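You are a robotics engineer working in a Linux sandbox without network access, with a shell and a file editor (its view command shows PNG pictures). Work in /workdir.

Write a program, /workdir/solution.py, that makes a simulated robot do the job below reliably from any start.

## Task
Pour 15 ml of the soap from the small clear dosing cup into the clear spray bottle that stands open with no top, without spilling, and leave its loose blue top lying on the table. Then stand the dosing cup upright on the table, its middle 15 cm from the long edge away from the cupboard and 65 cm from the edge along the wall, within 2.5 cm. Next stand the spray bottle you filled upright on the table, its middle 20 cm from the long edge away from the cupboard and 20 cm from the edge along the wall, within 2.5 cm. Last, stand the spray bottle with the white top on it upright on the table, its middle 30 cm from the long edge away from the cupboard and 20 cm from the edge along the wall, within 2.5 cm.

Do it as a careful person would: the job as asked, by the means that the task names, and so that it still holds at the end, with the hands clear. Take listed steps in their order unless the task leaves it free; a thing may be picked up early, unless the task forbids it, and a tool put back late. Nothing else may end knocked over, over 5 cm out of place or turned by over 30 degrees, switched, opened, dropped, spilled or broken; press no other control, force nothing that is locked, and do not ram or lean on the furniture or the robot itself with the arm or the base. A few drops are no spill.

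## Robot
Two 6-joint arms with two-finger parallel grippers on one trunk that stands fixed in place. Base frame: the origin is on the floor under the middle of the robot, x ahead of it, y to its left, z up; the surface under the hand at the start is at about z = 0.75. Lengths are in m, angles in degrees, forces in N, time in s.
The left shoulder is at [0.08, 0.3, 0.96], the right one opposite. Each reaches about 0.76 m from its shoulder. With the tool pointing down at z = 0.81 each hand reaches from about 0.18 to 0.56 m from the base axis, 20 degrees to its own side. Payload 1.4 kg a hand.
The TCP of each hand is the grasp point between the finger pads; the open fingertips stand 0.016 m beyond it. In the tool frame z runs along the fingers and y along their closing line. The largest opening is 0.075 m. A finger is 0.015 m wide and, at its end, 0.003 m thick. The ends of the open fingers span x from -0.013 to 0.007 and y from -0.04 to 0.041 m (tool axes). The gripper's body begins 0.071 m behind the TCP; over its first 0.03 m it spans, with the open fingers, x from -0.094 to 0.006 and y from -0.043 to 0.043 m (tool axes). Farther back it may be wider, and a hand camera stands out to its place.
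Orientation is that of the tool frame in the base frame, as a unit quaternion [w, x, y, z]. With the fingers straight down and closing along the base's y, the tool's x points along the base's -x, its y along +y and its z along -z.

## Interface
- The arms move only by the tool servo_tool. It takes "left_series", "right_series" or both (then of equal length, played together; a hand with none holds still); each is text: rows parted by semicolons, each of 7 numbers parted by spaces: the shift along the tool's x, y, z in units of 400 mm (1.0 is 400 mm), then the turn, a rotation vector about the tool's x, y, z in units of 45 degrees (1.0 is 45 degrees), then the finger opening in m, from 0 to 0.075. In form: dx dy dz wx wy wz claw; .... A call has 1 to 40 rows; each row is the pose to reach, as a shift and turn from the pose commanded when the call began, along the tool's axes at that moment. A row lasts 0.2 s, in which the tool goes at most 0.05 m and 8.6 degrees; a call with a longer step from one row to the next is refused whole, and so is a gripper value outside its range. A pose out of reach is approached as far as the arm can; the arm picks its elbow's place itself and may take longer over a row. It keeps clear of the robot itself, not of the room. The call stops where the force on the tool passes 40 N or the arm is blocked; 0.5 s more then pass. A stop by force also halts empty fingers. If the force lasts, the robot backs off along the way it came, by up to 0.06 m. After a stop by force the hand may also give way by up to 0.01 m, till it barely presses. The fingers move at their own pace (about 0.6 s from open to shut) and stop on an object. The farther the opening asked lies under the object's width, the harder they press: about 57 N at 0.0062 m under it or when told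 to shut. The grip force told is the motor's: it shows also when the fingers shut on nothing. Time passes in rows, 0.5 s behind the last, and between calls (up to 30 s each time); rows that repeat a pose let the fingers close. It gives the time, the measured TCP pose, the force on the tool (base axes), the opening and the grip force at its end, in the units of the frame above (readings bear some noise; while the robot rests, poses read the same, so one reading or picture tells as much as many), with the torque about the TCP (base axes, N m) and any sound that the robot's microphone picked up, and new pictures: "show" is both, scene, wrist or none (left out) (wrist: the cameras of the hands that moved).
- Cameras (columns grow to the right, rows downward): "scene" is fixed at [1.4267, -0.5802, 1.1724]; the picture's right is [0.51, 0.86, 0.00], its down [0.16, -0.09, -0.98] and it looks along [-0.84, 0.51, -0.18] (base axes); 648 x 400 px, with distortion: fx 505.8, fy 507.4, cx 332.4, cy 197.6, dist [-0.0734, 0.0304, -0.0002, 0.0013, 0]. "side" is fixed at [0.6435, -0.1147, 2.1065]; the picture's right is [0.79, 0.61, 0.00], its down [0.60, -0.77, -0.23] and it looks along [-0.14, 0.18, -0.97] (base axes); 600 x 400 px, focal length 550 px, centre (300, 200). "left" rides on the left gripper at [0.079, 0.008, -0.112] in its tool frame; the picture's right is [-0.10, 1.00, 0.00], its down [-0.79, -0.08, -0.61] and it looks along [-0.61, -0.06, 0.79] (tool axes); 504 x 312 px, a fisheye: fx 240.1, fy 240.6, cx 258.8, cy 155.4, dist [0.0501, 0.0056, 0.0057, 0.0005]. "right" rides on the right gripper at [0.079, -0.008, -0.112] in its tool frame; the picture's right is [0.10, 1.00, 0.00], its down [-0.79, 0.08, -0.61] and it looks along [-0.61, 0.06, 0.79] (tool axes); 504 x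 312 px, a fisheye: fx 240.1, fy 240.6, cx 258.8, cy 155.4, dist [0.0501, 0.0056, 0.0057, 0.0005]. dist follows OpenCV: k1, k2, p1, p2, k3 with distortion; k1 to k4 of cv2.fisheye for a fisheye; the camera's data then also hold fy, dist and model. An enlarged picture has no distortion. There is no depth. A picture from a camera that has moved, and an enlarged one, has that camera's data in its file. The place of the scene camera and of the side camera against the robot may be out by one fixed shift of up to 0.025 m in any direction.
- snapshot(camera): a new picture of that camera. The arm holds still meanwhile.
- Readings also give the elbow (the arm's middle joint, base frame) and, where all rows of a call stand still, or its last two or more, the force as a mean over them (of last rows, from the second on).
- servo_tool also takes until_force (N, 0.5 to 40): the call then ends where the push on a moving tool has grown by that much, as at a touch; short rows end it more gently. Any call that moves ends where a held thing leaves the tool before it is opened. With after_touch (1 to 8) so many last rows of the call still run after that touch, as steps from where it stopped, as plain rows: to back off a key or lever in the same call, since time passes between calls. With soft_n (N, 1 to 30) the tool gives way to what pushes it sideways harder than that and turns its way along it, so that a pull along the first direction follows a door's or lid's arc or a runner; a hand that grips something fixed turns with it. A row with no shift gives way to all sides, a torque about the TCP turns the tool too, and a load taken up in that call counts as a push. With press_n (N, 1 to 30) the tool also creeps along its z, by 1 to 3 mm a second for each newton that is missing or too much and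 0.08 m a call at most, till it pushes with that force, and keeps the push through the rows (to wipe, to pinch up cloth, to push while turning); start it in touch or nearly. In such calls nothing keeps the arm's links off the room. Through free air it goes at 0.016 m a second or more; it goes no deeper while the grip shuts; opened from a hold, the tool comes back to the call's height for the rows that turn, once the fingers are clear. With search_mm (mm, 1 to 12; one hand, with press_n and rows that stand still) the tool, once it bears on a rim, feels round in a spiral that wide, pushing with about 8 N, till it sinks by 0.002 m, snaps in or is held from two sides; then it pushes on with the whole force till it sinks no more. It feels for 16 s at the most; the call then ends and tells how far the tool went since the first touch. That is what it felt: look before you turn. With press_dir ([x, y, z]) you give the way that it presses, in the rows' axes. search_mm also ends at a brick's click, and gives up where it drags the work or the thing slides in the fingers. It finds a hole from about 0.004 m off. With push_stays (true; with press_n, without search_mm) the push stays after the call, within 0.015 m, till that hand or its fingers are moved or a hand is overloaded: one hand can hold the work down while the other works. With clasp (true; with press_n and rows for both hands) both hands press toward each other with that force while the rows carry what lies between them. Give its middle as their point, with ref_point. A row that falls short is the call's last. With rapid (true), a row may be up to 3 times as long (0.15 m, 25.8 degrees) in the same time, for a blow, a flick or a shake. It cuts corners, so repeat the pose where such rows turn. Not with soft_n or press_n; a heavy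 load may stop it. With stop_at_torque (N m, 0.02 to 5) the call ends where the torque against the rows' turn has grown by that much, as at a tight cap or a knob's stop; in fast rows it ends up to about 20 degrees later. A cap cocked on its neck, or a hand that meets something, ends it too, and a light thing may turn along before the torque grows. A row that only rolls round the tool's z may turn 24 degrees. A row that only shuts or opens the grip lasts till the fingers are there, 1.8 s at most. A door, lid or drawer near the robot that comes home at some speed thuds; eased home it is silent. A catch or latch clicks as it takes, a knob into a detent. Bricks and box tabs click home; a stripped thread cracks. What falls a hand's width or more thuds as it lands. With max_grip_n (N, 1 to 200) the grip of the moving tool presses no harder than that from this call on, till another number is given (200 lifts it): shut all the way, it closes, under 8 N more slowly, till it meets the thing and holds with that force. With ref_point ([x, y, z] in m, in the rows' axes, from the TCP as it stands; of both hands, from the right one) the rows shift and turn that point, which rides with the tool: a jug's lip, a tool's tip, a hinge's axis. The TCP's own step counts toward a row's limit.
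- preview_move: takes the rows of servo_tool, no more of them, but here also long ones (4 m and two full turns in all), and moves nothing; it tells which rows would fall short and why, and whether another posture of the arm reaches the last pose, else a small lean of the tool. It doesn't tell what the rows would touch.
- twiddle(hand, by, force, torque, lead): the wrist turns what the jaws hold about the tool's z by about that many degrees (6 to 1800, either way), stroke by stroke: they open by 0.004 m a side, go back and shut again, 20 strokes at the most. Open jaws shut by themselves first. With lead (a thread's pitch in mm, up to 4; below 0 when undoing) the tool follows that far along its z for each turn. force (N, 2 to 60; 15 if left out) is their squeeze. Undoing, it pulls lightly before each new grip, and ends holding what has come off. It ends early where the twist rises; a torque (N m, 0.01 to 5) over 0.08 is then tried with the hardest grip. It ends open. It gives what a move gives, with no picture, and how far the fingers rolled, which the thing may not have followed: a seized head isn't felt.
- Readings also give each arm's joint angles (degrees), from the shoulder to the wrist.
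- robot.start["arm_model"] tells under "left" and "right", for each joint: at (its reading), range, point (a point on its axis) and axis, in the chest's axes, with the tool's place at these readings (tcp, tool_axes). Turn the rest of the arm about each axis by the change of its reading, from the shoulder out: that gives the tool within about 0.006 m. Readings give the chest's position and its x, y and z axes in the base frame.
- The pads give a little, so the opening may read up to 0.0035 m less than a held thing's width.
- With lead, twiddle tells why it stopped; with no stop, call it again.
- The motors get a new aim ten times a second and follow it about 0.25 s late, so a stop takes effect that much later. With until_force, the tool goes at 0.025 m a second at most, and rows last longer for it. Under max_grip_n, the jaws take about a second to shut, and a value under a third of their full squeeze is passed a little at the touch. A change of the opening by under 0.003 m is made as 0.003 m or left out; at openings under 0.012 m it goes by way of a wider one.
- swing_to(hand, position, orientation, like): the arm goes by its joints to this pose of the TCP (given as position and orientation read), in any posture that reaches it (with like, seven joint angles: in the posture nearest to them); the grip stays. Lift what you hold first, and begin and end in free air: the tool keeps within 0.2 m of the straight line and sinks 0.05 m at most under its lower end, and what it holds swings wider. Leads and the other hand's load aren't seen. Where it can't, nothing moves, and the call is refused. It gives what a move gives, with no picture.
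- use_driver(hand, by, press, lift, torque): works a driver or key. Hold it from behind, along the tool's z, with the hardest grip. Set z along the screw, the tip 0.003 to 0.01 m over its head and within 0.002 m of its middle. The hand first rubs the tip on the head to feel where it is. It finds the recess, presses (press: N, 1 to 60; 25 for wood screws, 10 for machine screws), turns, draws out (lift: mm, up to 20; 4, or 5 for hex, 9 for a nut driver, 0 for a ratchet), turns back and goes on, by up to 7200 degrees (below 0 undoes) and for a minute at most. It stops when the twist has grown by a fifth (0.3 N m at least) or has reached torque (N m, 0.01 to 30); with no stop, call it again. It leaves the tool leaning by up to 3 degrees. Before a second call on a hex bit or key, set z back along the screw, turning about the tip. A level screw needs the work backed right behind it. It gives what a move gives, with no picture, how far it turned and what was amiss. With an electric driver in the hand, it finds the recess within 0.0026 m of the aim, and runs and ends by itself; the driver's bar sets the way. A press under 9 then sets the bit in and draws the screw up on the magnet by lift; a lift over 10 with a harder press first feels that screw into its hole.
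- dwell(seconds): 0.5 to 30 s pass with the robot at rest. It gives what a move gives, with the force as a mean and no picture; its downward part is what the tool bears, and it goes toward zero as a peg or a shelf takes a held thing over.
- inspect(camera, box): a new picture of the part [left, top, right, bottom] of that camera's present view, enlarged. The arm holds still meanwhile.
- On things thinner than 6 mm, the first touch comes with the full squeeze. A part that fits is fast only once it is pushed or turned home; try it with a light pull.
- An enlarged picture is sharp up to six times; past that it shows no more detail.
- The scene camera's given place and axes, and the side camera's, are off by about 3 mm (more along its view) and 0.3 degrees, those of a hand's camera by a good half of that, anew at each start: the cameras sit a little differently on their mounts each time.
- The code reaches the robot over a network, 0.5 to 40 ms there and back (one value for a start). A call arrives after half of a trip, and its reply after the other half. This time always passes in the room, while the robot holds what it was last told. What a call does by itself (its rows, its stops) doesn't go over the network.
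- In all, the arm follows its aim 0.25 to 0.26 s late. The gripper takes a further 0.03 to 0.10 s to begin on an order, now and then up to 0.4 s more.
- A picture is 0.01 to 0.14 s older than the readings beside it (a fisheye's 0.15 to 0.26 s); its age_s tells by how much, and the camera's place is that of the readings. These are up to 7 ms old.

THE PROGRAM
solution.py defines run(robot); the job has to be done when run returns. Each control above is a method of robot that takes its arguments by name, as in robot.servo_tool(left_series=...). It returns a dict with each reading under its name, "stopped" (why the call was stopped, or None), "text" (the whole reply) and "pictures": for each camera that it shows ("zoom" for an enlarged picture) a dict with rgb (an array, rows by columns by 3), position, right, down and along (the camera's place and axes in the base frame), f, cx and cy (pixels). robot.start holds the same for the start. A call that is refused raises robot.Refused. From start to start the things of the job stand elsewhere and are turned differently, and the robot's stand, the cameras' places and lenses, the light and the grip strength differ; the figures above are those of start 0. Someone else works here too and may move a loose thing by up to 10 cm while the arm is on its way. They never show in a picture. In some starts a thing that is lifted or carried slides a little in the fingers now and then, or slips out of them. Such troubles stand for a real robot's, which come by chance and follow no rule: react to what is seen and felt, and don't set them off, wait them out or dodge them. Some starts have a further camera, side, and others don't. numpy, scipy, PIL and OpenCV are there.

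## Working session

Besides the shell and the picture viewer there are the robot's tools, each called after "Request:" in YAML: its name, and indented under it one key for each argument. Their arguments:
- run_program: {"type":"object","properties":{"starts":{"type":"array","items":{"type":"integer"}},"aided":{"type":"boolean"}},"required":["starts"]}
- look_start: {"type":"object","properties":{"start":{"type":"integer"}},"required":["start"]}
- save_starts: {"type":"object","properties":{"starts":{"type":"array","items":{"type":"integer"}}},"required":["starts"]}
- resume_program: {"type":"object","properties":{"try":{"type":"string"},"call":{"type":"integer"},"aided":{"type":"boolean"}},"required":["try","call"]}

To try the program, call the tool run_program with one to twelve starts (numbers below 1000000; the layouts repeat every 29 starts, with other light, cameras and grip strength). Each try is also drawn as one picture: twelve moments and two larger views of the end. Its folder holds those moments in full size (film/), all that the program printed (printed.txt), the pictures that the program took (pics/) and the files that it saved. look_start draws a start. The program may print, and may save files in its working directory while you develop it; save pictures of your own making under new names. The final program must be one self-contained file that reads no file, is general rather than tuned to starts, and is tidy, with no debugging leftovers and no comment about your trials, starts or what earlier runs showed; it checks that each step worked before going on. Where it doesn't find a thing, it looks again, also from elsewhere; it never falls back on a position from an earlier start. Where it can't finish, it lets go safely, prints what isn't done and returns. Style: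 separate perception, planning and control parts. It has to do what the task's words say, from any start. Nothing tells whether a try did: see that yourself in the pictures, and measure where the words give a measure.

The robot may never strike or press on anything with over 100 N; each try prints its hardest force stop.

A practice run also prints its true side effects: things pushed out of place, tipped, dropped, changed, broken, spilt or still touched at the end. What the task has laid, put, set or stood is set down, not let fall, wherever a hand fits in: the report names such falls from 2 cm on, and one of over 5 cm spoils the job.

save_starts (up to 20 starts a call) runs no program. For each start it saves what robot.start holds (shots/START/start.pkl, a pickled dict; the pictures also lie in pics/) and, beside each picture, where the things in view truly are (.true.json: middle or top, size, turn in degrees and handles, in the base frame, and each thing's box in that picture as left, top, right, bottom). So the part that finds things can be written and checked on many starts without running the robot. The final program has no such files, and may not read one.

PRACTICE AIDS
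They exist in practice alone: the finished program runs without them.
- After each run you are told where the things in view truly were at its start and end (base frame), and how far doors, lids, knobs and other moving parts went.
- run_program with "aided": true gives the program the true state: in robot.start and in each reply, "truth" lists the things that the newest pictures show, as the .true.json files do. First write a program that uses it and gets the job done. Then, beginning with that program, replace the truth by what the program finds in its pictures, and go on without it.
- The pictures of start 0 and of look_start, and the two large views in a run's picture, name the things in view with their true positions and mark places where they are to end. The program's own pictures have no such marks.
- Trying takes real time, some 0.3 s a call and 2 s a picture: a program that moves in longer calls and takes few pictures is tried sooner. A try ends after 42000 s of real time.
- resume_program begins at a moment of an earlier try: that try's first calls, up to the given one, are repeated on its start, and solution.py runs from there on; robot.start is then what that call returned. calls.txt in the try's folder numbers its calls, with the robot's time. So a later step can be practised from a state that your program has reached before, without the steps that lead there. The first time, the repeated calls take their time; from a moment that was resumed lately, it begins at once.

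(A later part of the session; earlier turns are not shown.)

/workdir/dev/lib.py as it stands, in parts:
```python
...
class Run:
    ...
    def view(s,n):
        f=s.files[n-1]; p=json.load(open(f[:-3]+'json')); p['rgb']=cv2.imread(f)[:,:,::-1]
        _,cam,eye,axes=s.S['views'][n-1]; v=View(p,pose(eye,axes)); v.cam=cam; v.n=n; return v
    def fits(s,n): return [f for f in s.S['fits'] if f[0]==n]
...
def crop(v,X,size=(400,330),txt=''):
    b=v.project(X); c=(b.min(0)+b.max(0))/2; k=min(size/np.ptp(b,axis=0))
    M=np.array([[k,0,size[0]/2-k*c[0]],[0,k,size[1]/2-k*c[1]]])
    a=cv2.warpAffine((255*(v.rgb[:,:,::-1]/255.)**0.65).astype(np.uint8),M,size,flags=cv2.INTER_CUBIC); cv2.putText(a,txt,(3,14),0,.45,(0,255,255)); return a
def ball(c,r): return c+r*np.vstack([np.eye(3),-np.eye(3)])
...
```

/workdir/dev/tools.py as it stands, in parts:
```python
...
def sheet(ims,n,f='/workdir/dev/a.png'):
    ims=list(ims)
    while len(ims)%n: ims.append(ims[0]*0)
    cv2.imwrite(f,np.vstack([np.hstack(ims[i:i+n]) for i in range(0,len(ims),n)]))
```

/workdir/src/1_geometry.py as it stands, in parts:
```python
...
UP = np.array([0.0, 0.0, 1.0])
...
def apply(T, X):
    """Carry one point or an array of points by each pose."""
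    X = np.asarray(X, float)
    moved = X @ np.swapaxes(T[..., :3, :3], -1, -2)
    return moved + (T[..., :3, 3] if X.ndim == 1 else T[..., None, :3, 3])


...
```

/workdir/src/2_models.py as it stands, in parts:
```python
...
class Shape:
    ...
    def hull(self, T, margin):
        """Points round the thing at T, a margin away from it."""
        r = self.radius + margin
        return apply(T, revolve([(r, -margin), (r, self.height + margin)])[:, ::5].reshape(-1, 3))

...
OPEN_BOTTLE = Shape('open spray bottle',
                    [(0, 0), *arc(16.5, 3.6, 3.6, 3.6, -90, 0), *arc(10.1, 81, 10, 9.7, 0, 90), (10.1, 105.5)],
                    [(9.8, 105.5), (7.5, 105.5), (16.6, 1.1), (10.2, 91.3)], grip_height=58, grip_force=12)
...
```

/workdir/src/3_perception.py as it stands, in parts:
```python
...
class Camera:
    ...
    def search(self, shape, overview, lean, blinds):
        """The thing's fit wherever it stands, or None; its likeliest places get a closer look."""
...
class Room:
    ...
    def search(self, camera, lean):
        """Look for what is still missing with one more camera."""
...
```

```bash
cd /workdir && awk '$1+0>=9 && $1+0<=128' runs/013_start20/trace.txt | grep -v "scene slim\|soap bot" | cut -c1-150 | sed 's/  */ /g' | head -170
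```

```text
 34.3 move right 20 to [ 599. -132. 920.] miss [-2.5 -0.3 -1.3] q [17. 46. 59. 41. 91. 1.] F [-6. -3. -2.] w 75.0
 34.3 #28 scene cup 1.00 vis 1.00 [ 0.1 -0.3 0.2] [-0. -0. 0.]
 34.3 #29 scene bot 0.78 vis 1.00 [-1.7 1.4 -1.2] [0. 0. 0.]
 34.3 update cup [ 685.3 -106.9] vs truth [-16.7 -0.9 0. ] tilt 0.0/0 bot [416.8 -0.6] vs truth [-18.2 -0.6 0. ] tilt 0.0/0 slim [633.1 119.6]
 34.3 #33 right cup 0.95 vis 1.00 [ 10.8 -6.7 -17.5] [-1.5 2.2 0. ]
 34.3 learn True [-12.4 3. 13.8] shift [-16. -1. 12.] twist [-1. -1.5 -0.1]
 38.7 move right 13 to [ 637. -121. 823.] miss [-0.8 -1.3 -0.5] q [17. 56. 73. 3. 92. 1.] F [-1. -1. 2.] w 75.0
 38.7 #34 right cup 0.92 vis 1.00 [10.2 0.5 -2.6] [-1.6 2.3 0. ]
 38.7 learn True [-9.8 -0.9 0.5] shift [-29. -5. 9.] twist [-1.5 -3.4 0.5]
 41.3 move right 9 to [ 685. -107. 781.] miss [-1.7 1.2 0.9] q [17. 81. 32. 21. 92. 0.] F [-9. -1. 2.] w 75.0
 41.3 #35 right cup 0.93 vis 1.00 [-10.9 8.5 11.9] [-0. 0.1 0. ]
 41.3 learn True [ 10. -8.8 -11.8] shift [-19. -14. -2.] twist [-1.9 -3.4 -0.4]
 42.5 move right 2 to [ 685. -107. 781.] miss [-0.6 -1.9 -6. ] q [18. 77. 37. 19. 94. 2.] F [15. 4. -3.] w 75.0
 43.2 move right 1 to [ 685. -107. 781.] miss [ 0.4 -1.1 -5. ] q [18. 77. 37. 19. 93. 2.] F [10. 2. -2.] w 75.0
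 44.0 move right 1 to [ 685. -107. 781.] miss [-1. -2.2 -5.8] q [18. 77. 37. 20. 93. 2.] F [-3. -1. -1.] w 75.0
 44.7 move right 1 to [ 685. -107. 781.] miss [ 0.3 -1.1 -4.6] q [18. 77. 37. 19. 94. 2.] F [ 8. 4. -2.] w 75.0
 47.8 #36 right cup 1.00 vis 0.63 [ 2.4 -0.1 -1.8] [-0.5 0.2 -0. ]
 50.1 move right 6 to [ 686. -108. 807.] miss [ 0.7 -1.7 -1.6] q [18. 76. 34. 25. 94. 2.] F [15. 5. -3.] w 44.6
 50.1 #37 right cup 0.98 vis 0.66 [-1.7 -0.7 0.5] [ 1.2 -3.5 0. ]
 50.1 #38 scene cup 0.90 vis 0.67 [-1.4 6.4 -3. ] [-0.3 -2. 0. ]
 50.1 learn True [-0. 0.4 0.4] shift [-21. -14. -3.] twist [-1.9 -4.2 -0.6] vs truth [-16.6 -2.2 1.1] tilt 0.6/2
 50.1 plan pour 0.03
 50.1 plan carry the dosing cup 0.48
 55.5 move right 22 to [446. -32. 914.] miss [ 1.3 -1.7 -0.9] q [ 24. 35. 81. 40. 50. -55.] F [ 0. -0. -3.] w 43.9
 55.5 #39 right cup 0.72 vis 0.67 [2.4 0.5 3. ] [ 2. -1.5 -0. ]
 55.5 #40 scene bot 0.75 vis 1.00 [-1.4 2.3 -1.3] [0. 0. 0.]
 59.5 move right 15 to [450. -38. 898.] miss [-0.3 -1.7 -0.3] q [ 38. 29. 92. 29. 93. -62.] F [7. 5. 0.] w 44.1
 59.5 #41 scene bot 0.72 vis 0.89 [-5. 9.6 -4.4] [0. 0. 0.]
 59.5 #42 right cup 0.92 vis 0.66 [-1.2 -0.2 -0.1] [1.7 1.4 0.2]
 59.5 #43 scene cup 0.57 vis 0.83 [-12.1 29.3 9. ] [ 0.6 -1.3 1.2]
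 59.5 learn True [-4.8 16.6 13.2] shift [-27. -7. 8.] twist [-0.7 -7.3 0.2] vs truth [-24.6 9.8 -2.3] tilt 39.9/42
 59.5 #44 right bot 0.79 vis 1.00 [-17.8 11.1 3.1] [1.5 3.7 0. ]
 59.5 learn True [ 8.3 -14.7 5.2] shift [-31. -11. 8.] twist [ 3.9 -3.2 2.1] vs truth [-16.1 -5.2 3. ] tilt 44.1/42
 59.5 WATCH lip [-18.5 -5. 59.6] tilt 44.1 ml 0.00 true [-13.7 -6.7 56.4] 42
 63.1 move right 6 to [449. -38. 890.] miss [ 0.8 -1.7 -3.8] q [ 40. 32. 93. 28. 100. -67.] F [-0. -0. 1.] w 44.1
 63.1 #45 scene bot 0.70 vis 0.73 [-14.1 24.7 -13.2] [0. 0. 0.]
 63.1 #46 right cup 0.93 vis 0.65 [-1.7 -1.2 1.7] [ 2.5 -0.1 2.3]
 63.1 #47 scene cup 0.78 vis 0.45 [-16.5 30.1 -11.4] [ 0.3 -0.3 0.5]
 63.1 learn True [ 0. 1.3 -0.6] shift [-31. -11. 7.] twist [ 4. -3.7 1.8] vs truth [-16.9 -3.4 2.5] tilt 51.4/49
 63.1 #48 right bot 0.91 vis 0.51 [-0. -3.5 8.9] [ 0.4 -0.1 0. ]
 63.1 learn True [-0.6 1. -0.5] shift [-33. -6. 6.] twist [ 4. -2.4 1.5] vs truth [-17.5 -2.4 2. ] tilt 52.5/49
 63.1 WATCH lip [-15.8 -0.5 23.5] tilt 52.5 ml 0.00 true [-14. -1.4 21.3] 49
 65.5 move right 5 to [435. -23. 878.] miss [-0.2 -0.7 0.8] q [ 43. 32. 96. 24. 103. -66.] F [ 0. -1. 1.] w 44.1
 65.5 #49 scene bot 0.69 vis 0.72 [-13.3 23.3 -12.4] [0. 0. 0.]
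 65.5 #50 right cup 0.91 vis 0.63 [-2.3 -1.4 1.2] [2.5 0.2 2.3]
 65.5 #51 scene cup 0.76 vis 0.33 [-16.8 28.1 -10.8] [ 0.1 -0.2 0.3]
 65.5 learn True [-0.4 0.2 -0.5] shift [-33. -6. 6.] twist [ 4. -2.4 1.6] vs truth [-17.7 -2.1 1.9] tilt 54.8/51
 65.5 #52 right bot 0.93 vis 0.50 [ 0.2 -3.4 7. ] [-0.5 -0.5 0. ]
 65.5 learn True [-0.6 1. -0.5] shift [-33. -3. 5.] twist [ 3.9 -1.9 1.7] vs truth [-18.3 -1.1 1.4] tilt 55.0/51
 65.5 WATCH lip [ 5.3 0.4 14.5] tilt 55.0 ml 0.00 true [ 5.5 -0.1 12.8] 51
 68.6 move right 9 to [435. -23. 878.] miss [-0.9 -1.4 -3.7] q [ 44. 33. 97. 23. 106. -67.] F [1. 0. 1.] w 44.1
 71.1 #53 scene bot 0.75 vis 0.62 [-15. 26. -14.1] [0. 0. 0.]
 71.1 #54 right cup 0.89 vis 0.65 [-1.8 -1.3 1.9] [2.3 0.1 2.5]
 71.1 #55 scene cup 0.78 vis 0.39 [-13.5 23.4 -9.2] [ 0.3 -0.3 0.6]
 71.1 learn True [ 0.1 0.3 -0.3] shift [-33. -3. 5.] twist [ 3.9 -2. 1.7] vs truth [-18.3 -0.4 0.6] tilt 58.2/54
 71.1 #56 right bot 0.96 vis 0.50 [-0.8 -2.6 5.1] [ 0.2 -0.7 0. ]
 71.1 learn True [ 0.2 -0.4 0. ] shift [-33. -3. 5.] twist [ 3.8 -1.8 1.7] vs truth [-18. -0.8 0.6] tilt 58.2/54
 71.1 WATCH lip [3.4 1.7 8.8] tilt 58.2 ml 0.00 true [3.7 1.6 7.9] 54
 74.5 move right 10 to [434. -23. 879.] miss [ 0.1 -1.9 -1.2] q [ 45. 33. 98. 21. 110. -68.] F [ 3. 2. -1.] w 44.1
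 77.0 #57 scene bot 0.68 vis 0.72 [-15.2 26.4 -14.2] [0. 0. 0.]
 77.0 #58 right cup 0.87 vis 0.66 [-1.8 -1.5 2.3] [2.1 0.3 2.5]
 77.0 #59 scene cup 0.80 vis 0.47 [-12.5 19.7 -8.1] [ 0.2 -0.4 0.8]
 77.0 learn True [-0.4 -0.1 -0.4] shift [-33. -3. 5.] twist [ 3.7 -1.7 1.8] vs truth [-17.5 -0.5 1.3] tilt 62.0/58
 77.0 #60 right bot 0.94 vis 0.50 [-0.5 -3. 5.7] [-0.2 -0.7 0. ]
 77.0 learn True [-0.1 0.2 -0.2] shift [-33. -2. 5.] twist [ 3.6 -1.7 1.9] vs truth [-17.6 -0.4 1.1] tilt 62.0/58
 77.0 WATCH lip [ 3.5 1.6 10.1] tilt 62.0 ml 0.00 true [3.8 2.2 8.7] 58
 80.2 move right 9 to [434. -22. 880.] miss [-0.2 -1. -4.2] q [ 47. 33. 99. 19. 113. -68.] F [-0. 0. 1.] w 44.1
 82.7 #61 scene bot 0.74 vis 0.65 [-16. 27.7 -15.2] [0. 0. 0.]
 82.7 #62 right cup 0.89 vis 0.67 [-2. -1.2 2.3] [2.3 1.1 1.9]
 82.7 #63 scene cup 0.78 vis 0.51 [-9.7 14.7 -6.1] [ 0.2 -0.9 1.6]
 82.7 learn True [-0.3 -0.1 -0.1] shift [-33. -2. 5.] twist [ 3.6 -1.6 1.9] vs truth [-17.9 0.3 1.2] tilt 65.3/61
 82.7 #64 right bot 0.93 vis 0.50 [-1.1 -2.6 4. ] [ 0.5 -0.7 0. ]
 82.7 learn True [ 0.1 -0. 0. ] shift [-33. -2. 5.] twist [ 3.6 -1.5 2. ] vs truth [-17.8 0.3 1.2] tilt 65.3/61
 82.7 WATCH lip [3.5 1.2 6.3] tilt 65.3 ml 0.00 true [3.1 2.2 4.8] 61
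 86.0 move right 10 to [433. -21. 881.] miss [-0.8 -0.1 -3.1] q [ 48. 34. 99. 18. 117. -69.] F [-1. -1. 0.] w 43.9
 88.5 #65 scene bot 0.82 vis 0.63 [-15.1 26.1 -10.5] [-0.1 0. 0. ]
 88.5 #66 right cup 0.97 vis 0.57 [ 1.6 2.9 -5.5] [ 1. -0.2 2.2]
 88.5 #67 scene cup 0.77 vis 0.53 [-7.4 11.3 -4.5] [ 0.1 -0.8 1.5]
 88.5 learn True [-0.1 -0. -0. ] shift [-33. -2. 4.] twist [ 3.6 -1.5 2. ] vs truth [-17.8 -1. 1.4] tilt 69.0/62
 88.5 #68 right bot 0.86 vis 0.49 [-1. -2.1 4.9] [-0.3 -0.9 0. ]
 88.5 learn True [ 0.1 -0.1 -0. ] shift [-33. -2. 5.] twist [ 3.5 -1.5 2. ] vs truth [-17.7 -1.1 1.4] tilt 69.0/62
 88.5 WATCH lip [4.4 0.7 6.5] tilt 69.0 ml 1.89 true [5.1 0.7 4.8] 62
 91.6 move right 9 to [432. -21. 881.] miss [-1. -0.6 -2.6] q [ 49. 34. 100. 16. 121. -71.] F [-2. -5. 1.] w 43.9
 94.1 #69 scene bot 0.85 vis 0.65 [-16.8 28.9 -10.5] [-0. 0.1 0. ]
 94.1 #70 right cup 0.97 vis 0.56 [ 1.9 2.6 -5.6] [ 0.9 -0.1 2.2]
 94.1 #71 scene cup 0.79 vis 0.56 [-4.5 5.7 -3.1] [-0.4 -1.2 1.7]
 94.1 learn True [-0.4 -0.4 -0.4] shift [-33. -3. 4.] twist [ 3.5 -1.5 2. ] vs truth [-17.9 -0.3 1.8] tilt 72.5/66
 94.1 #72 right bot 0.82 vis 0.47 [-1.4 -2.7 4.5] [ 0.2 -1.1 0. ]
 94.1 learn True [ 0. 0. -0.] shift [-33. -2. 4.] twist [ 3.4 -1.5 2. ] vs truth [-17.8 -0.3 1.7] tilt 72.4/66
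 94.1 WATCH lip [4.1 1.8 5.9] tilt 72.4 ml 4.35 true [4.2 2.3 4. ] 66
 94.1 TROUBLE no more soap arrives in the bottle
 97.3 move right 9 to [433. -24. 878.] miss [ 0.6 -1.1 0.4] q [ 44. 32. 98. 22. 105. -67.] F [-2. -3. -2.] w 43.9
 104.9 move right 23 to [429. -18. 911.] miss [ 0.8 -1.7 -0.7] q [ 25. 37. 77. 47. 47. -60.] F [-9. -2. -2.] w 43.9
 104.9 SURVEY
 104.9 LET_GO
 104.9 plan stand the dosing cup 0.15
 104.9 PUT
 104.9 plan stand the dosing cup 0.05
 104.9 plan carry the dosing cup 0.21
 110.9 move right 24 to [ 445. -113. 805.] miss [ 0.3 -0.8 0.3] q [ 24. 29. 125. -21. 85. -1.] F [ 4. 2. -2.] w 42.9
 110.9 #73 right cup 0.62 vis 0.57 [-2.6 0.2 10.4] [-0.2 -0.4 -0. ]
 110.9 #74 scene cup 0.52 vis 0.94 [17.4 26.5 25. ] [ 1.4 -2.2 0. ]
 113.3 move right 7 to [ 448. -113. 771.] miss [-0.5 -0.9 -0.4] q [ 23. 36. 124. -25. 85. -1.] F [-4. -1. 2.] w 42.9
 113.3 #75 scene cup 0.30 vis 0.66 [ 6.7 -7.3 18.5] [-0. -0.1 0. ]
 113.3 height 5.6 [0.757, 0.821] 17
 114.7 move right 3 to [ 447. -114. 766.] miss [-0.3 -0.1 -0.7] q [ 23. 37. 124. -27. 85. -1.] F [-4. -2. 2.] w 42.9
 114.7 #76 scene cup 0.32 vis 0.65 [ 6.8 -7.2 19. ] [ 0.1 0. -0. ]
 114.7 height -0.0 [0.751, 0.815] 16
 116.0 move right 3 to [ 447. -114. 760.] miss [-0.5 0.2 -0.3] q [ 23. 38. 124. -27. 85. -1.] F [-1. -0. 2.] w 42.9
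 116.0 #77 scene cup 0.28 vis 0.61 [ 5.2 -2.9 16.6] [ 0.5 -0.3 -0. ]
 116.0 height -5.4 [0.746, 0.81] 16
 117.3 move right 3 to [ 446. -114. 755.] miss [2.9 1.3 4.2] q [ 23. 39. 124. -29. 85. -1.] F [-2. 0. 4.] w 42.9
 117.3 #78 scene cup 0.31 vis 0.61 [ 2.1 -0.9 15.3] [-0. 0.1 0. ]
 117.3 height -6.2 [0.747, 0.808] 13
 119.0 PARK
 124.9 move right 27 to [ 330. -300. 940.] miss [ 2.1 -2. 2.5] q [ 1. -14. 131. 29. 87. -2.] F [2. 0. 0.] w 75.0
 124.9 LET_GO
 126.2 PARK
 127.1 move left 2 to [330. 300. 940.] miss [ 0.5 1.4 -0.7] q [ -0. -22. 136. 32. 90. -0.] F [-1. 0. 2.] w 75.0
 127.1 #84 scene cup 0.28 vis 1.00 [ 2. -1.7 6.8] [-0. 0. -0.]
 127.1 #85 scene cup 0.37 vis 1.00 [ -9.6 43.9 -16.9] [ 0. 0. -0.]
 127.1 #86 scene cup 0.22 vis 1.00 [-6.2 6.7 -2. ] [-0. -0. 0.]
 127.1 #87 scene bot 0.76 vis 1.00 [-16.2 26.7 -9. ] [0.1 0. 0. ]
 127.1 #98 side cup 0.75 vis 1.00 [ 2.7 -2.4 -6.7] [-0. -0. 0.]
 127.1 #99 side bot 0.84 vis 1.00 [-0.8 -0.4 6.6] [-0. -0. -0.]
 127.1 #100 side slim 0.85 vis 1.00 [ 1. 0.3 -3.5] [ 0. -0. -0.]
 127.1 table (array([362.1, 471.4, 750. ]), np.float64(-0.25))
 127.1 #101 scene bot 0.75 vis 1.00 [-8.3 13.6 -7.3] [0.1 0. 0. ]
 127.1 #103 side cup 0.78 vis 1.00 [ 46.3 -36.4 -116.7] [-0. -0. 0.]
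 127.1 update bot [405. 19.8] vs truth [-30. 19.8 0. ] tilt 0.0/0 slim [630. 132.4] vs truth [-20. 12.4 0. ] tilt 0.0/0 cup [ 712.7 -336.2]
 127.1 TROUBLE the level in the dosing cup is not seen
 127.1 SURVEY
 127.1 LET_GO
```

```bash
cd /workdir/dev && cat show.py tools.py; python3 show.py '013*start20' 34 35 36 39 40 45 47 62 65 66 73 74
```

```text
from lib import *
r=Run(sys.argv[1]); ims=[r.show(int(n)) for n in sys.argv[2:]]; sheet(ims,min(4,len(ims)))
import sys,glob,time,json; sys.path.insert(0,'/workdir/dev')
from base import *
exec(open('/workdir/dev/vis.py').read())
np.set_printoptions(precision=2,suppress=True,linewidth=200)
TN=dict(cup='dosing cup',bot='tall spray bottle',slim='slim spray bottle')
SH=dict(cup=CUP,bot=TALL,slim=SLIM)
def overlay(view,items,size=(330,400),text='',gain=1.6,margin=1.15,X0=None):
    X=np.vstack([s.contour(T,view.eye)[0] for s,T in items]); uv=view.project(X)
    b=uv if X0 is None else view.project(X0)
    c=(b.min(0)+b.max(0))/2; k=min(size/(np.ptp(b,axis=0)*margin))
    M=np.array([[k,0,size[0]/2-k*c[0]],[0,k,size[1]/2-k*c[1]]])
    im=cv2.warpAffine((255*(view.rgb[:,:,::-1]/255.)**0.7).astype(np.uint8),M,size,flags=cv2.INTER_CUBIC)
    for p in uv@M[:,:2].T+M[:,2]: cv2.circle(im,tuple((p*16).astype(int)),10,(0,0,255),-1,cv2.LINE_AA,4)
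    cv2.putText(im,text,(3,14),0,0.45,(0,255,255)); return im
def sheet(ims,n,f='/workdir/dev/a.png'):
    ims=list(ims)
    while len(ims)%n: ims.append(ims[0]*0)
    cv2.imwrite(f,np.vstack([np.hstack(ims[i:i+n]) for i in range(0,len(ims),n)]))
```

View /workdir/dev/a.png

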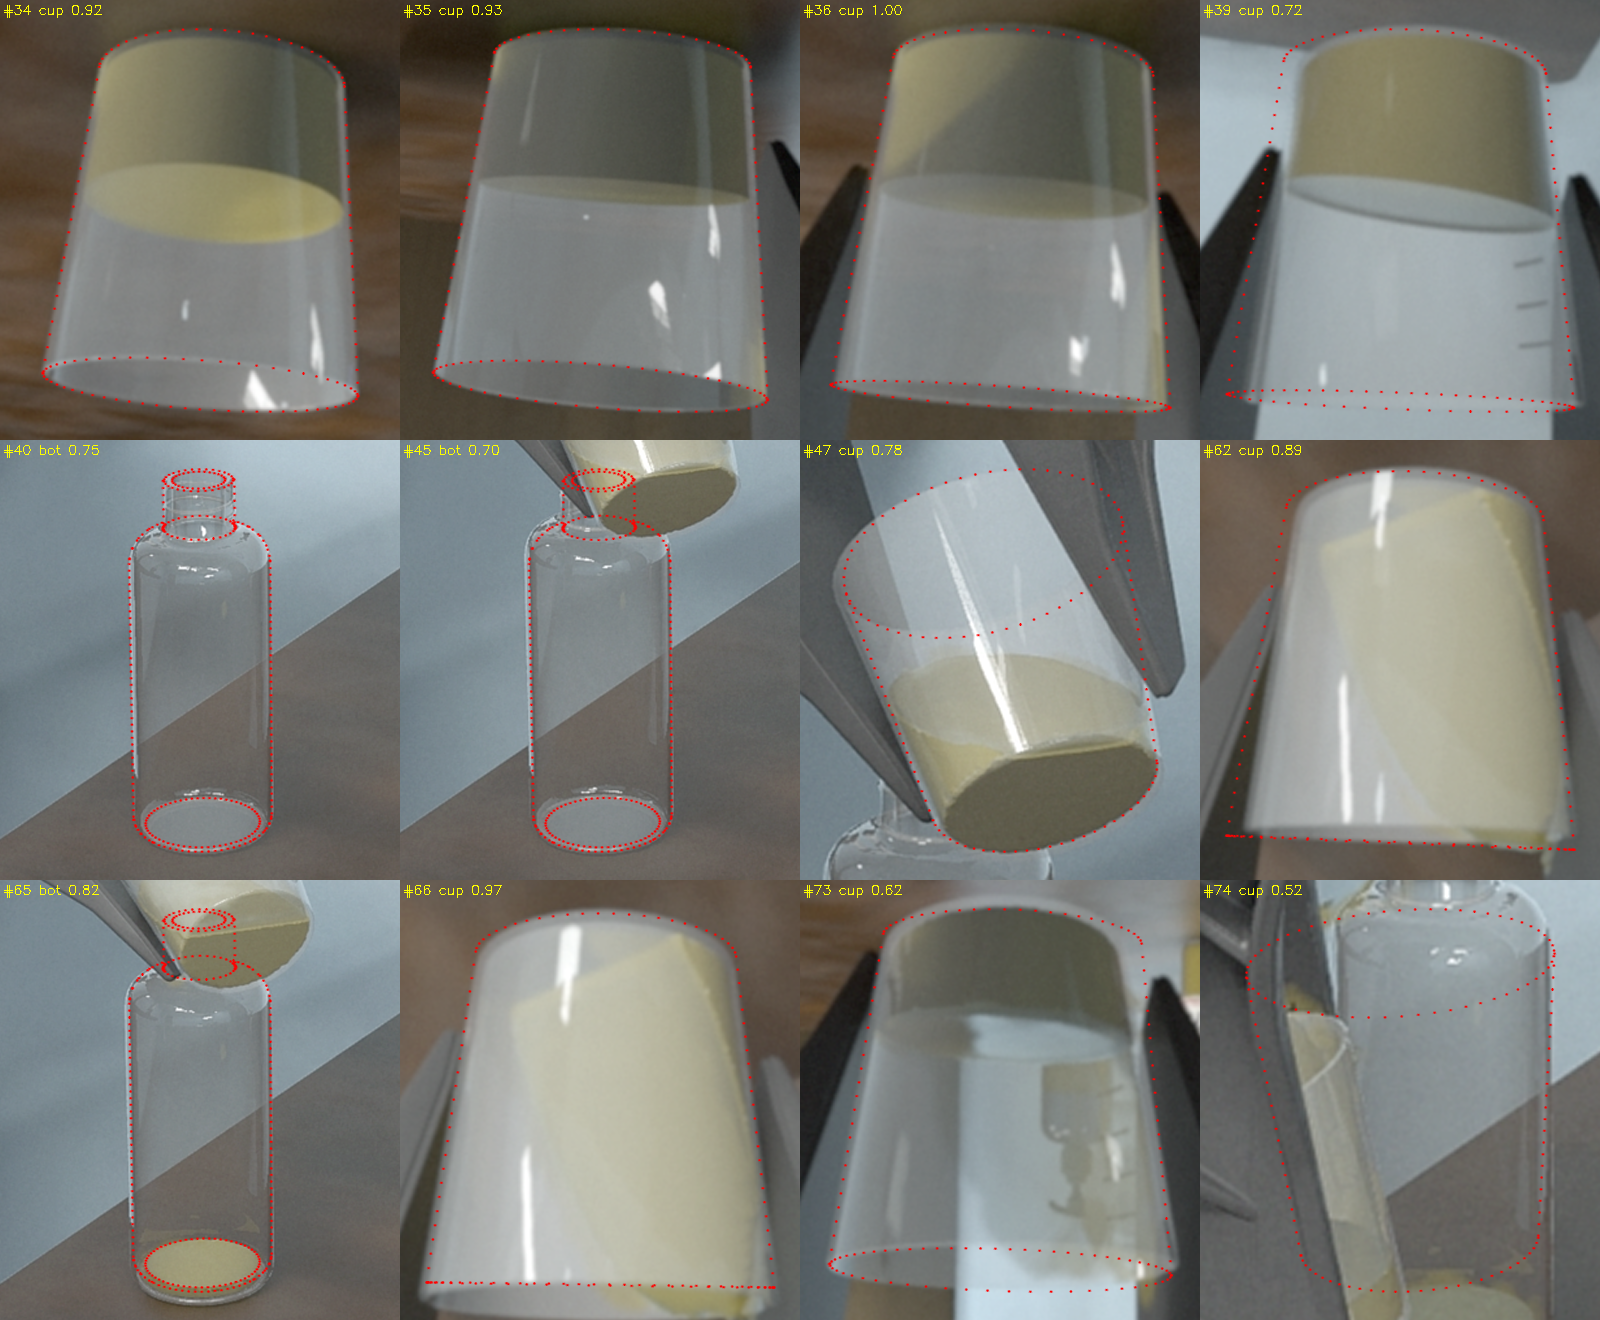

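```bash
cd /workdir/dev; grep "WATCH\|soap cup\|TROUBLE" ../runs/013_start9/trace.txt | cut -c1-120 | head -28; cat > t_l2.py <<'E'
from lib import *
import re
def soaps(r):
    out=[];n=None
    for l in open(r.d+'/trace.txt'):
        m=re.search(r'#(\d+) scene (bot|cup)',l)
        if m: last=dict(globals().get('_l',{}),**{m.group(2):int(m.group(1))}); globals()['_l']=last
        m=re.search(r'soap (\w+) scene ([\d.]+)',l)
        if m: out.append((m.group(1),_l[m.group(1)],float(m.group(2))))
    return out
if __name__=='__main__':
    ims=[]
    for s,sl in (('16',slice(3,7)),('5',slice(4,10,2)),('9',slice(0,10,2))):
        r=Run('013*start'+s); L=[x for x in soaps(r) if x[0]=='bot' and x[2]>0][sl]
        for _,n,ml in L:
            T=r.fits(n)[0][6]; ims.append(crop(r.view(n),ball(apply(T,UP*.012),.025),(400,360),'%s #%d %.2f'%(s,n,ml)))
    sheet(ims[:12],4)
E
python3 t_l2.py
```

```text
   8.6       soap cup scene 22.99 ml
  96.8  WATCH lip [-11.6  10.7  49. ] tilt 38.3 ml 0.00 true [-11.6   6.5  49.8] 36
  99.5  WATCH lip [-18.3  -0.8  24. ] tilt 54.6 ml 0.00 true [-18.  -2.  25.] 49
 101.9  WATCH lip [ 3.4 -0.7 14.8] tilt 55.3 ml 0.00 true [ 4.2  0.3 14.6] 50
 108.0  WATCH lip [ 4.5 -0.9 13.2] tilt 58.5 ml 0.00 true [ 5.1  0.2 12.7] 54
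 114.2  WATCH lip [ 4.1 -0.3 13.1] tilt 62.0 ml 0.00 true [ 4.9  1.  11.7] 57
 120.0  WATCH lip [ 5.4 -1.4 11.6] tilt 65.5 ml 0.00 true [ 6.5  1.1 10.7] 60
 125.8  WATCH lip [ 4.5 -0.2 11. ] tilt 69.0 ml 5.16 true [ 6.   1.9 10.8] 64
 131.6  WATCH lip [4.1 0.8 7.2] tilt 72.6 ml 5.52 true [5.4 2.9 6.9] 67
 137.5  WATCH lip [ 4.2 -2.4  7.2] tilt 76.1 ml 7.97 true [ 5.5 -0.3  7. ] 71
 137.5 TROUBLE no more soap arrives in the bottle
 168.4       soap cup scene 10.83 ml
 214.5  WATCH lip [-8.1 11.4 34.2] tilt 51.9 ml 8.91 true [-8.8  7.4 35.7] 48
 217.0  WATCH lip [-16.1  -0.8  25.3] tilt 63.7 ml 8.91 true [-16.   -3.9  26.7] 60
 219.3  WATCH lip [ 1.4 -1.6 11.8] tilt 66.9 ml 9.14 true [ 1.1 -2.7 12. ] 64
 225.5  WATCH lip [ 3.3 -0.2 10.9] tilt 70.3 ml 9.02 true [ 3.2 -1.6 11.1] 67
 231.5  WATCH lip [ 3.3 -0.1  9.2] tilt 73.5 ml 9.84 true [ 3.6 -0.8  9.4] 71
 237.6  WATCH lip [ 3.5 -1.   6.9] tilt 77.3 ml 11.01 true [ 3.4 -1.4  7.4] 75
 243.5  WATCH lip [ 3.5 -1.   7.9] tilt 80.8 ml 10.90 true [ 3.9 -0.1  7.7] 78
 249.4  WATCH lip [ 4.7 -0.7  6.5] tilt 84.2 ml 10.90 true [ 4.5 -0.8  7.1] 82
 249.4 TROUBLE no more soap arrives in the bottle
 280.1       soap cup scene 3.98 ml
 325.4  WATCH lip [-7.3  9.4 29.3] tilt 61.0 ml 10.66 true [-8.3  4.3 31.3] 60
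 327.9  WATCH lip [-16.4  -3.5  22.6] tilt 72.6 ml 10.66 true [-15.8  -7.   23.9] 73
 330.2  WATCH lip [ 2.4 -1.8 10.4] tilt 76.3 ml 10.55 true [ 2.2 -4.8 12. ] 77
 336.1  WATCH lip [ 4.6 -2.   9.2] tilt 79.9 ml 10.55 true [ 5.3 -1.9 10.1] 77
 342.0  WATCH lip [ 2.8 -0.9  6.7] tilt 83.3 ml 10.55 true [ 3.5 -0.9  7.5] 81
 347.8  WATCH lip [ 4.5 -0.9  6.9] tilt 86.6 ml 10.66 true [ 4.4 -1.3  7. ] 84
```

View /workdir/dev/a.png

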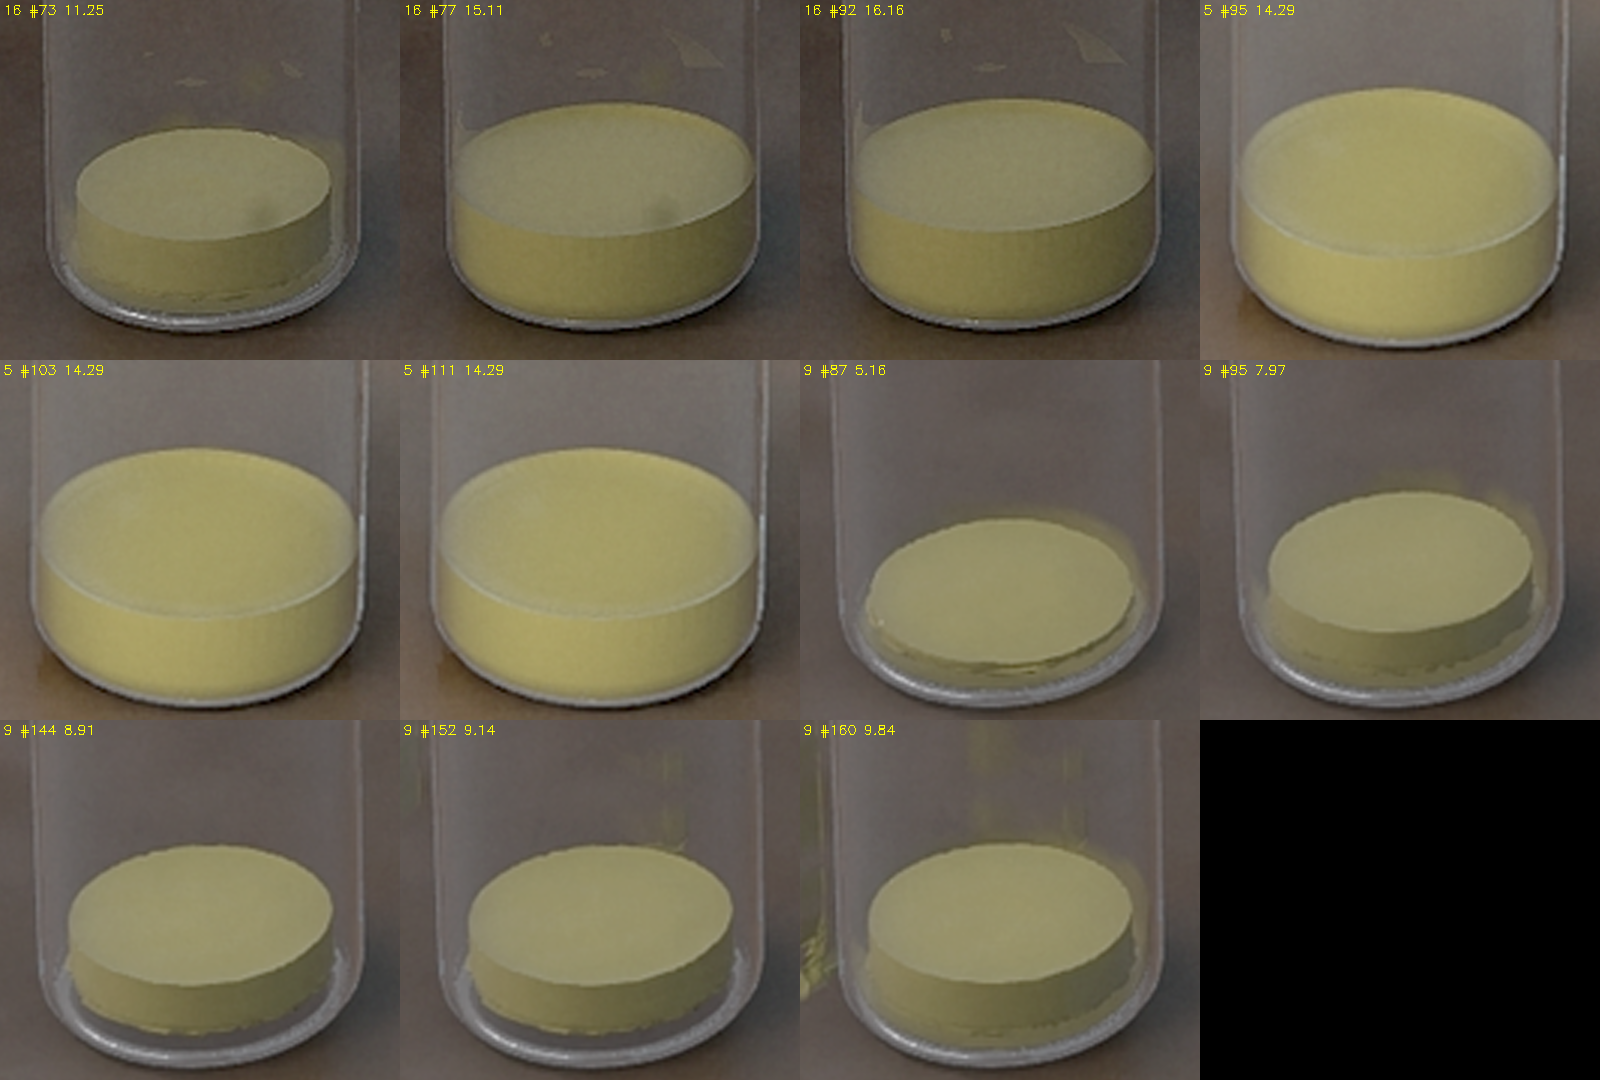

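```bash
cd /workdir/dev && cat > t.py <<'E'
from t_l2 import *
r=Run('013*start9'); L=soaps(r); print([(a[0],n,m) for a,n,m in L])
ims=[]
for n in (87,95,117,164,172,194,249,344):
    n=min((x[1] for x in L if x[0]=='bot'),key=lambda k:abs(k-n))
    T=r.fits(n)[0][6]; ims.append(crop(r.view(n),OPEN_BOTTLE.hull(T,.008),(380,620),'#%d'%n))
sheet(ims,4)
E
python3 t.py
```

```text
[('c', 27, 22.99), ('b', 28, 0.0), ('b', 63, 0.0), ('b', 67, 0.0), ('b', 71, 0.0), ('b', 75, 0.0), ('b', 79, 0.0), ('b', 83, 0.0), ('b', 87, 5.16), ('b', 91, 5.52), ('b', 95, 7.97), ('c', 129, 10.83), ('b', 130, 9.02), ('b', 144, 8.91), ('b', 148, 8.91), ('b', 152, 9.14), ('b', 156, 9.02), ('b', 160, 9.84), ('b', 164, 11.01), ('b', 168, 10.9), ('b', 172, 10.9), ('c', 206, 3.98), ('b', 207, 10.66), ('b', 221, 10.66), ('b', 225, 10.66), ('b', 229, 10.55), ('b', 233, 10.55), ('b', 237, 10.55), ('b', 241, 10.66), ('b', 244, 10.66), ('c', 277, 1.12), ('b', 278, 10.55), ('b', 292, 10.66), ('b', 296, 10.66), ('b', 299, 10.66), ('b', 302, 10.55), ('b', 305, 10.66), ('b', 308, 10.66), ('b', 311, 10.55), ('b', 314, 10.66), ('b', 317, 10.55), ('c', 350, 0.0), ('b', 351, 10.55), ('c', 378, 0.0), ('b', 379, 10.66)]
```

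View /workdir/dev/a.png

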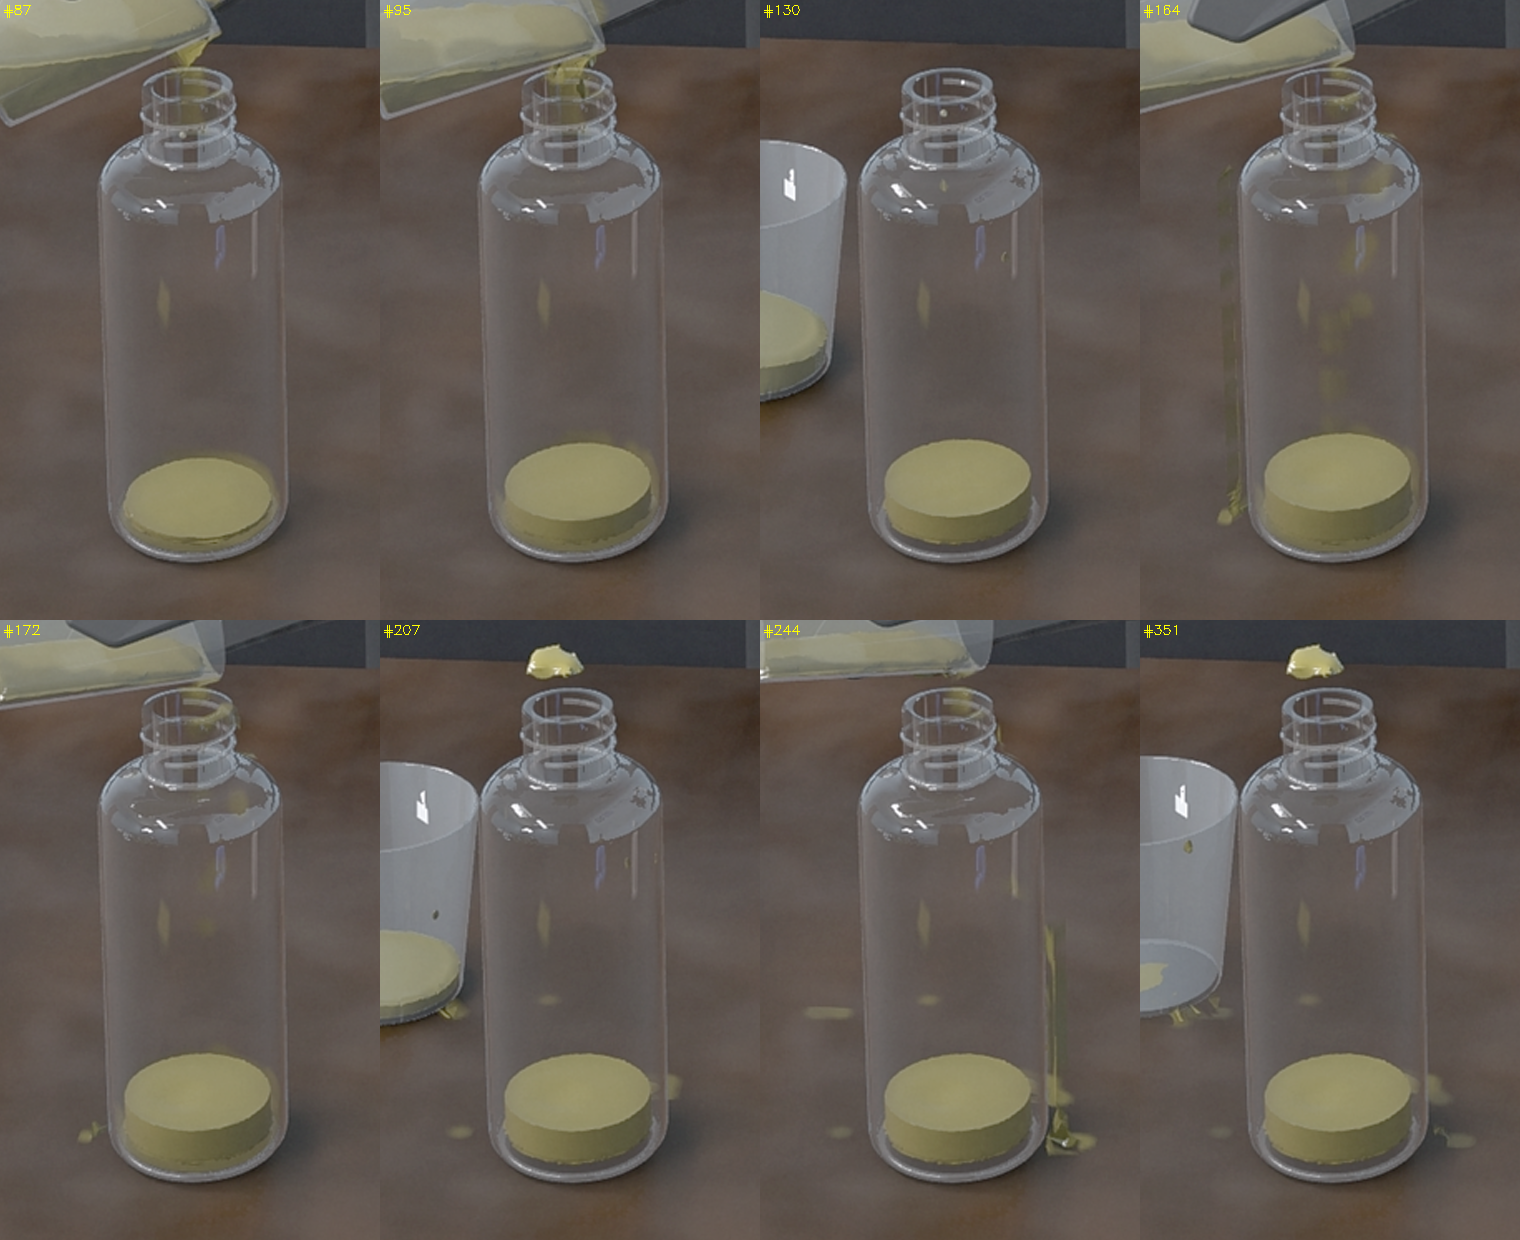

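```bash
cd /workdir/dev && cat > t.py <<'E'
from t_l2 import *
r=Run('013*start9')
print([(f[0],f[1]) for f in r.S['fits'] if f[2]=='bot' and f[1]!='scene' and f[0]>140])
ims=[]
W=[f for f in r.S['fits'] if f[2]=='bot' and f[1]!='scene']
for n in (147,175,198,224,228,247,295,342):
    f=min(W,key=lambda f:abs(f[0]-n))
    ims.append(crop(r.view(f[0]),OPEN_BOTTLE.hull(f[3],.012),(400,480),'#%d %s'%f[:2]))
sheet(ims,4)
E
python3 t.py
```

```text
[(147, 'right'), (151, 'right'), (155, 'right'), (159, 'right'), (163, 'right'), (167, 'right'), (171, 'right'), (199, 'side'), (224, 'right'), (228, 'right'), (232, 'right'), (236, 'right'), (240, 'right'), (270, 'side'), (295, 'right'), (343, 'side'), (371, 'side')]
```

View /workdir/dev/a.png

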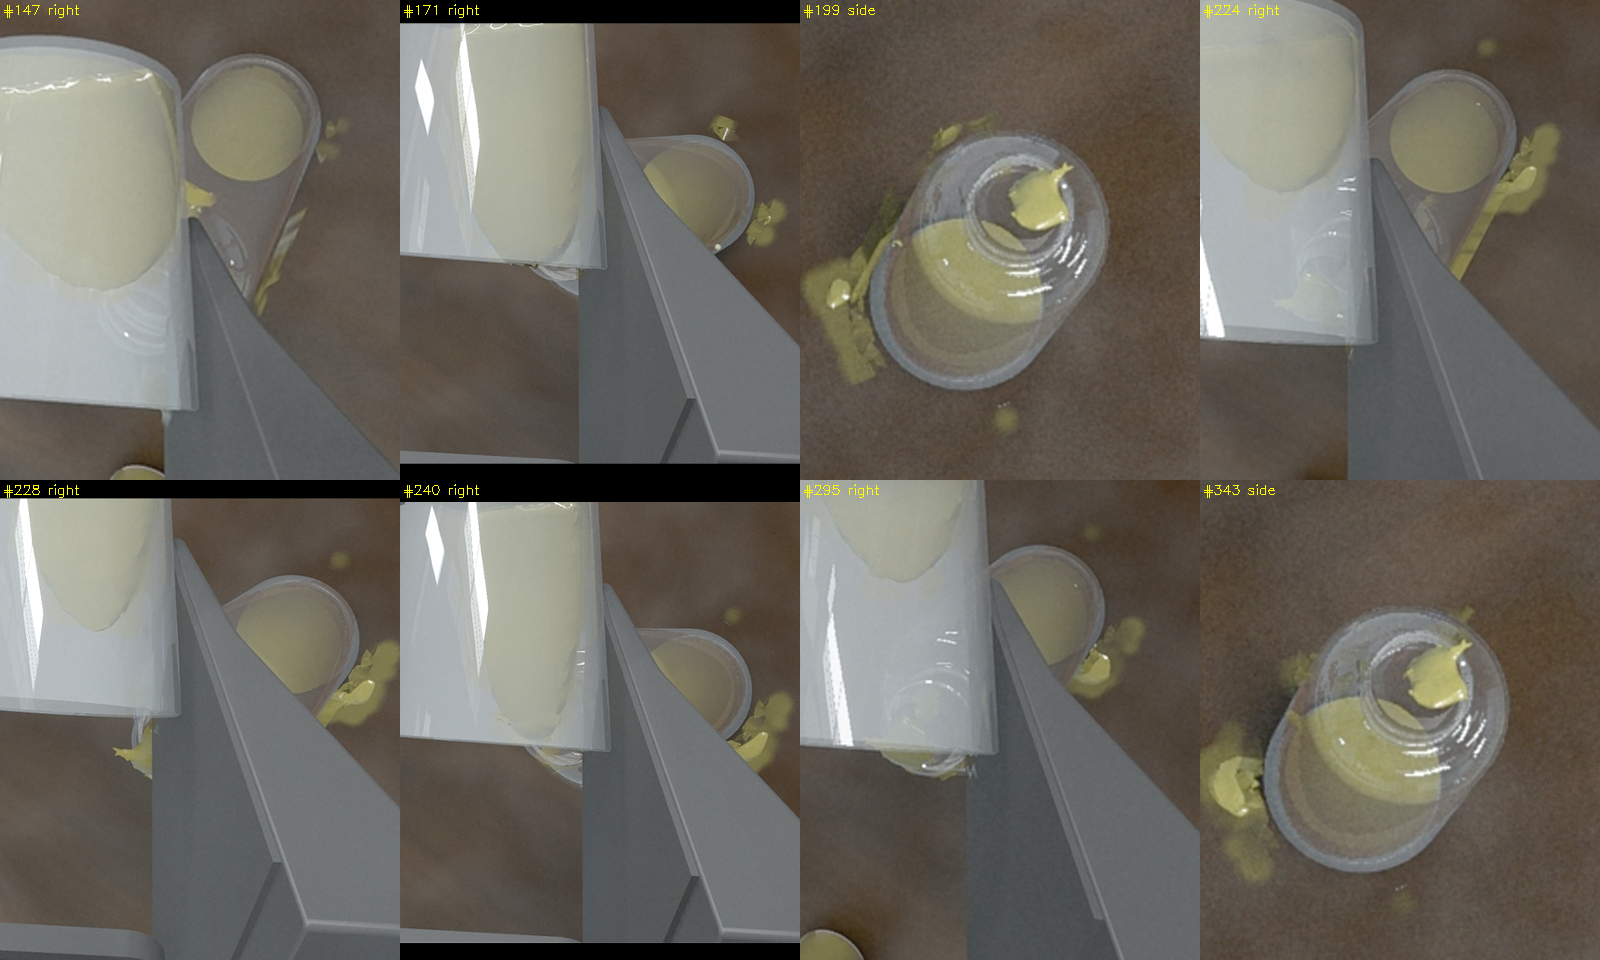

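```bash
cd /workdir/dev && cat > t_mouth.py <<'E'
from t_l2 import *
def watches(r):
    out=[]
    for l in open(r.d+'/trace.txt'):
        m=re.search(r'#(\d+) scene bot',l)
        if m: n=int(m.group(1))
        m=re.search(r'WATCH.* ml ([\d.]+).* true \[(.*)\] (\d+)',l)
        if m: out.append((n,float(m.group(1)),[float(x) for x in m.group(2).split()],int(m.group(3))))
    return out
if __name__=='__main__':
    ims=[]
    for s,idx in (('16',(4,5,6,7,8,9)),('15',(3,4,5,6,7,8)),('5',(4,5,7,9,12,13)),('9',(6,7,8,13,14,15))):
        r=Run('013*start'+s); W=watches(r)
        for i in idx:
            n,ml,lip,t=W[i]; T=r.fits(n)[0][3]; ims.append(crop(r.view(n),ball(apply(T,UP*.100),.022),(260,260),'%s %s t%d %.1f'%(s,np.round(lip).astype(int),t,ml)))
    sheet(ims,6)
E
python3 t_mouth.py
```

```text
(no output)
```

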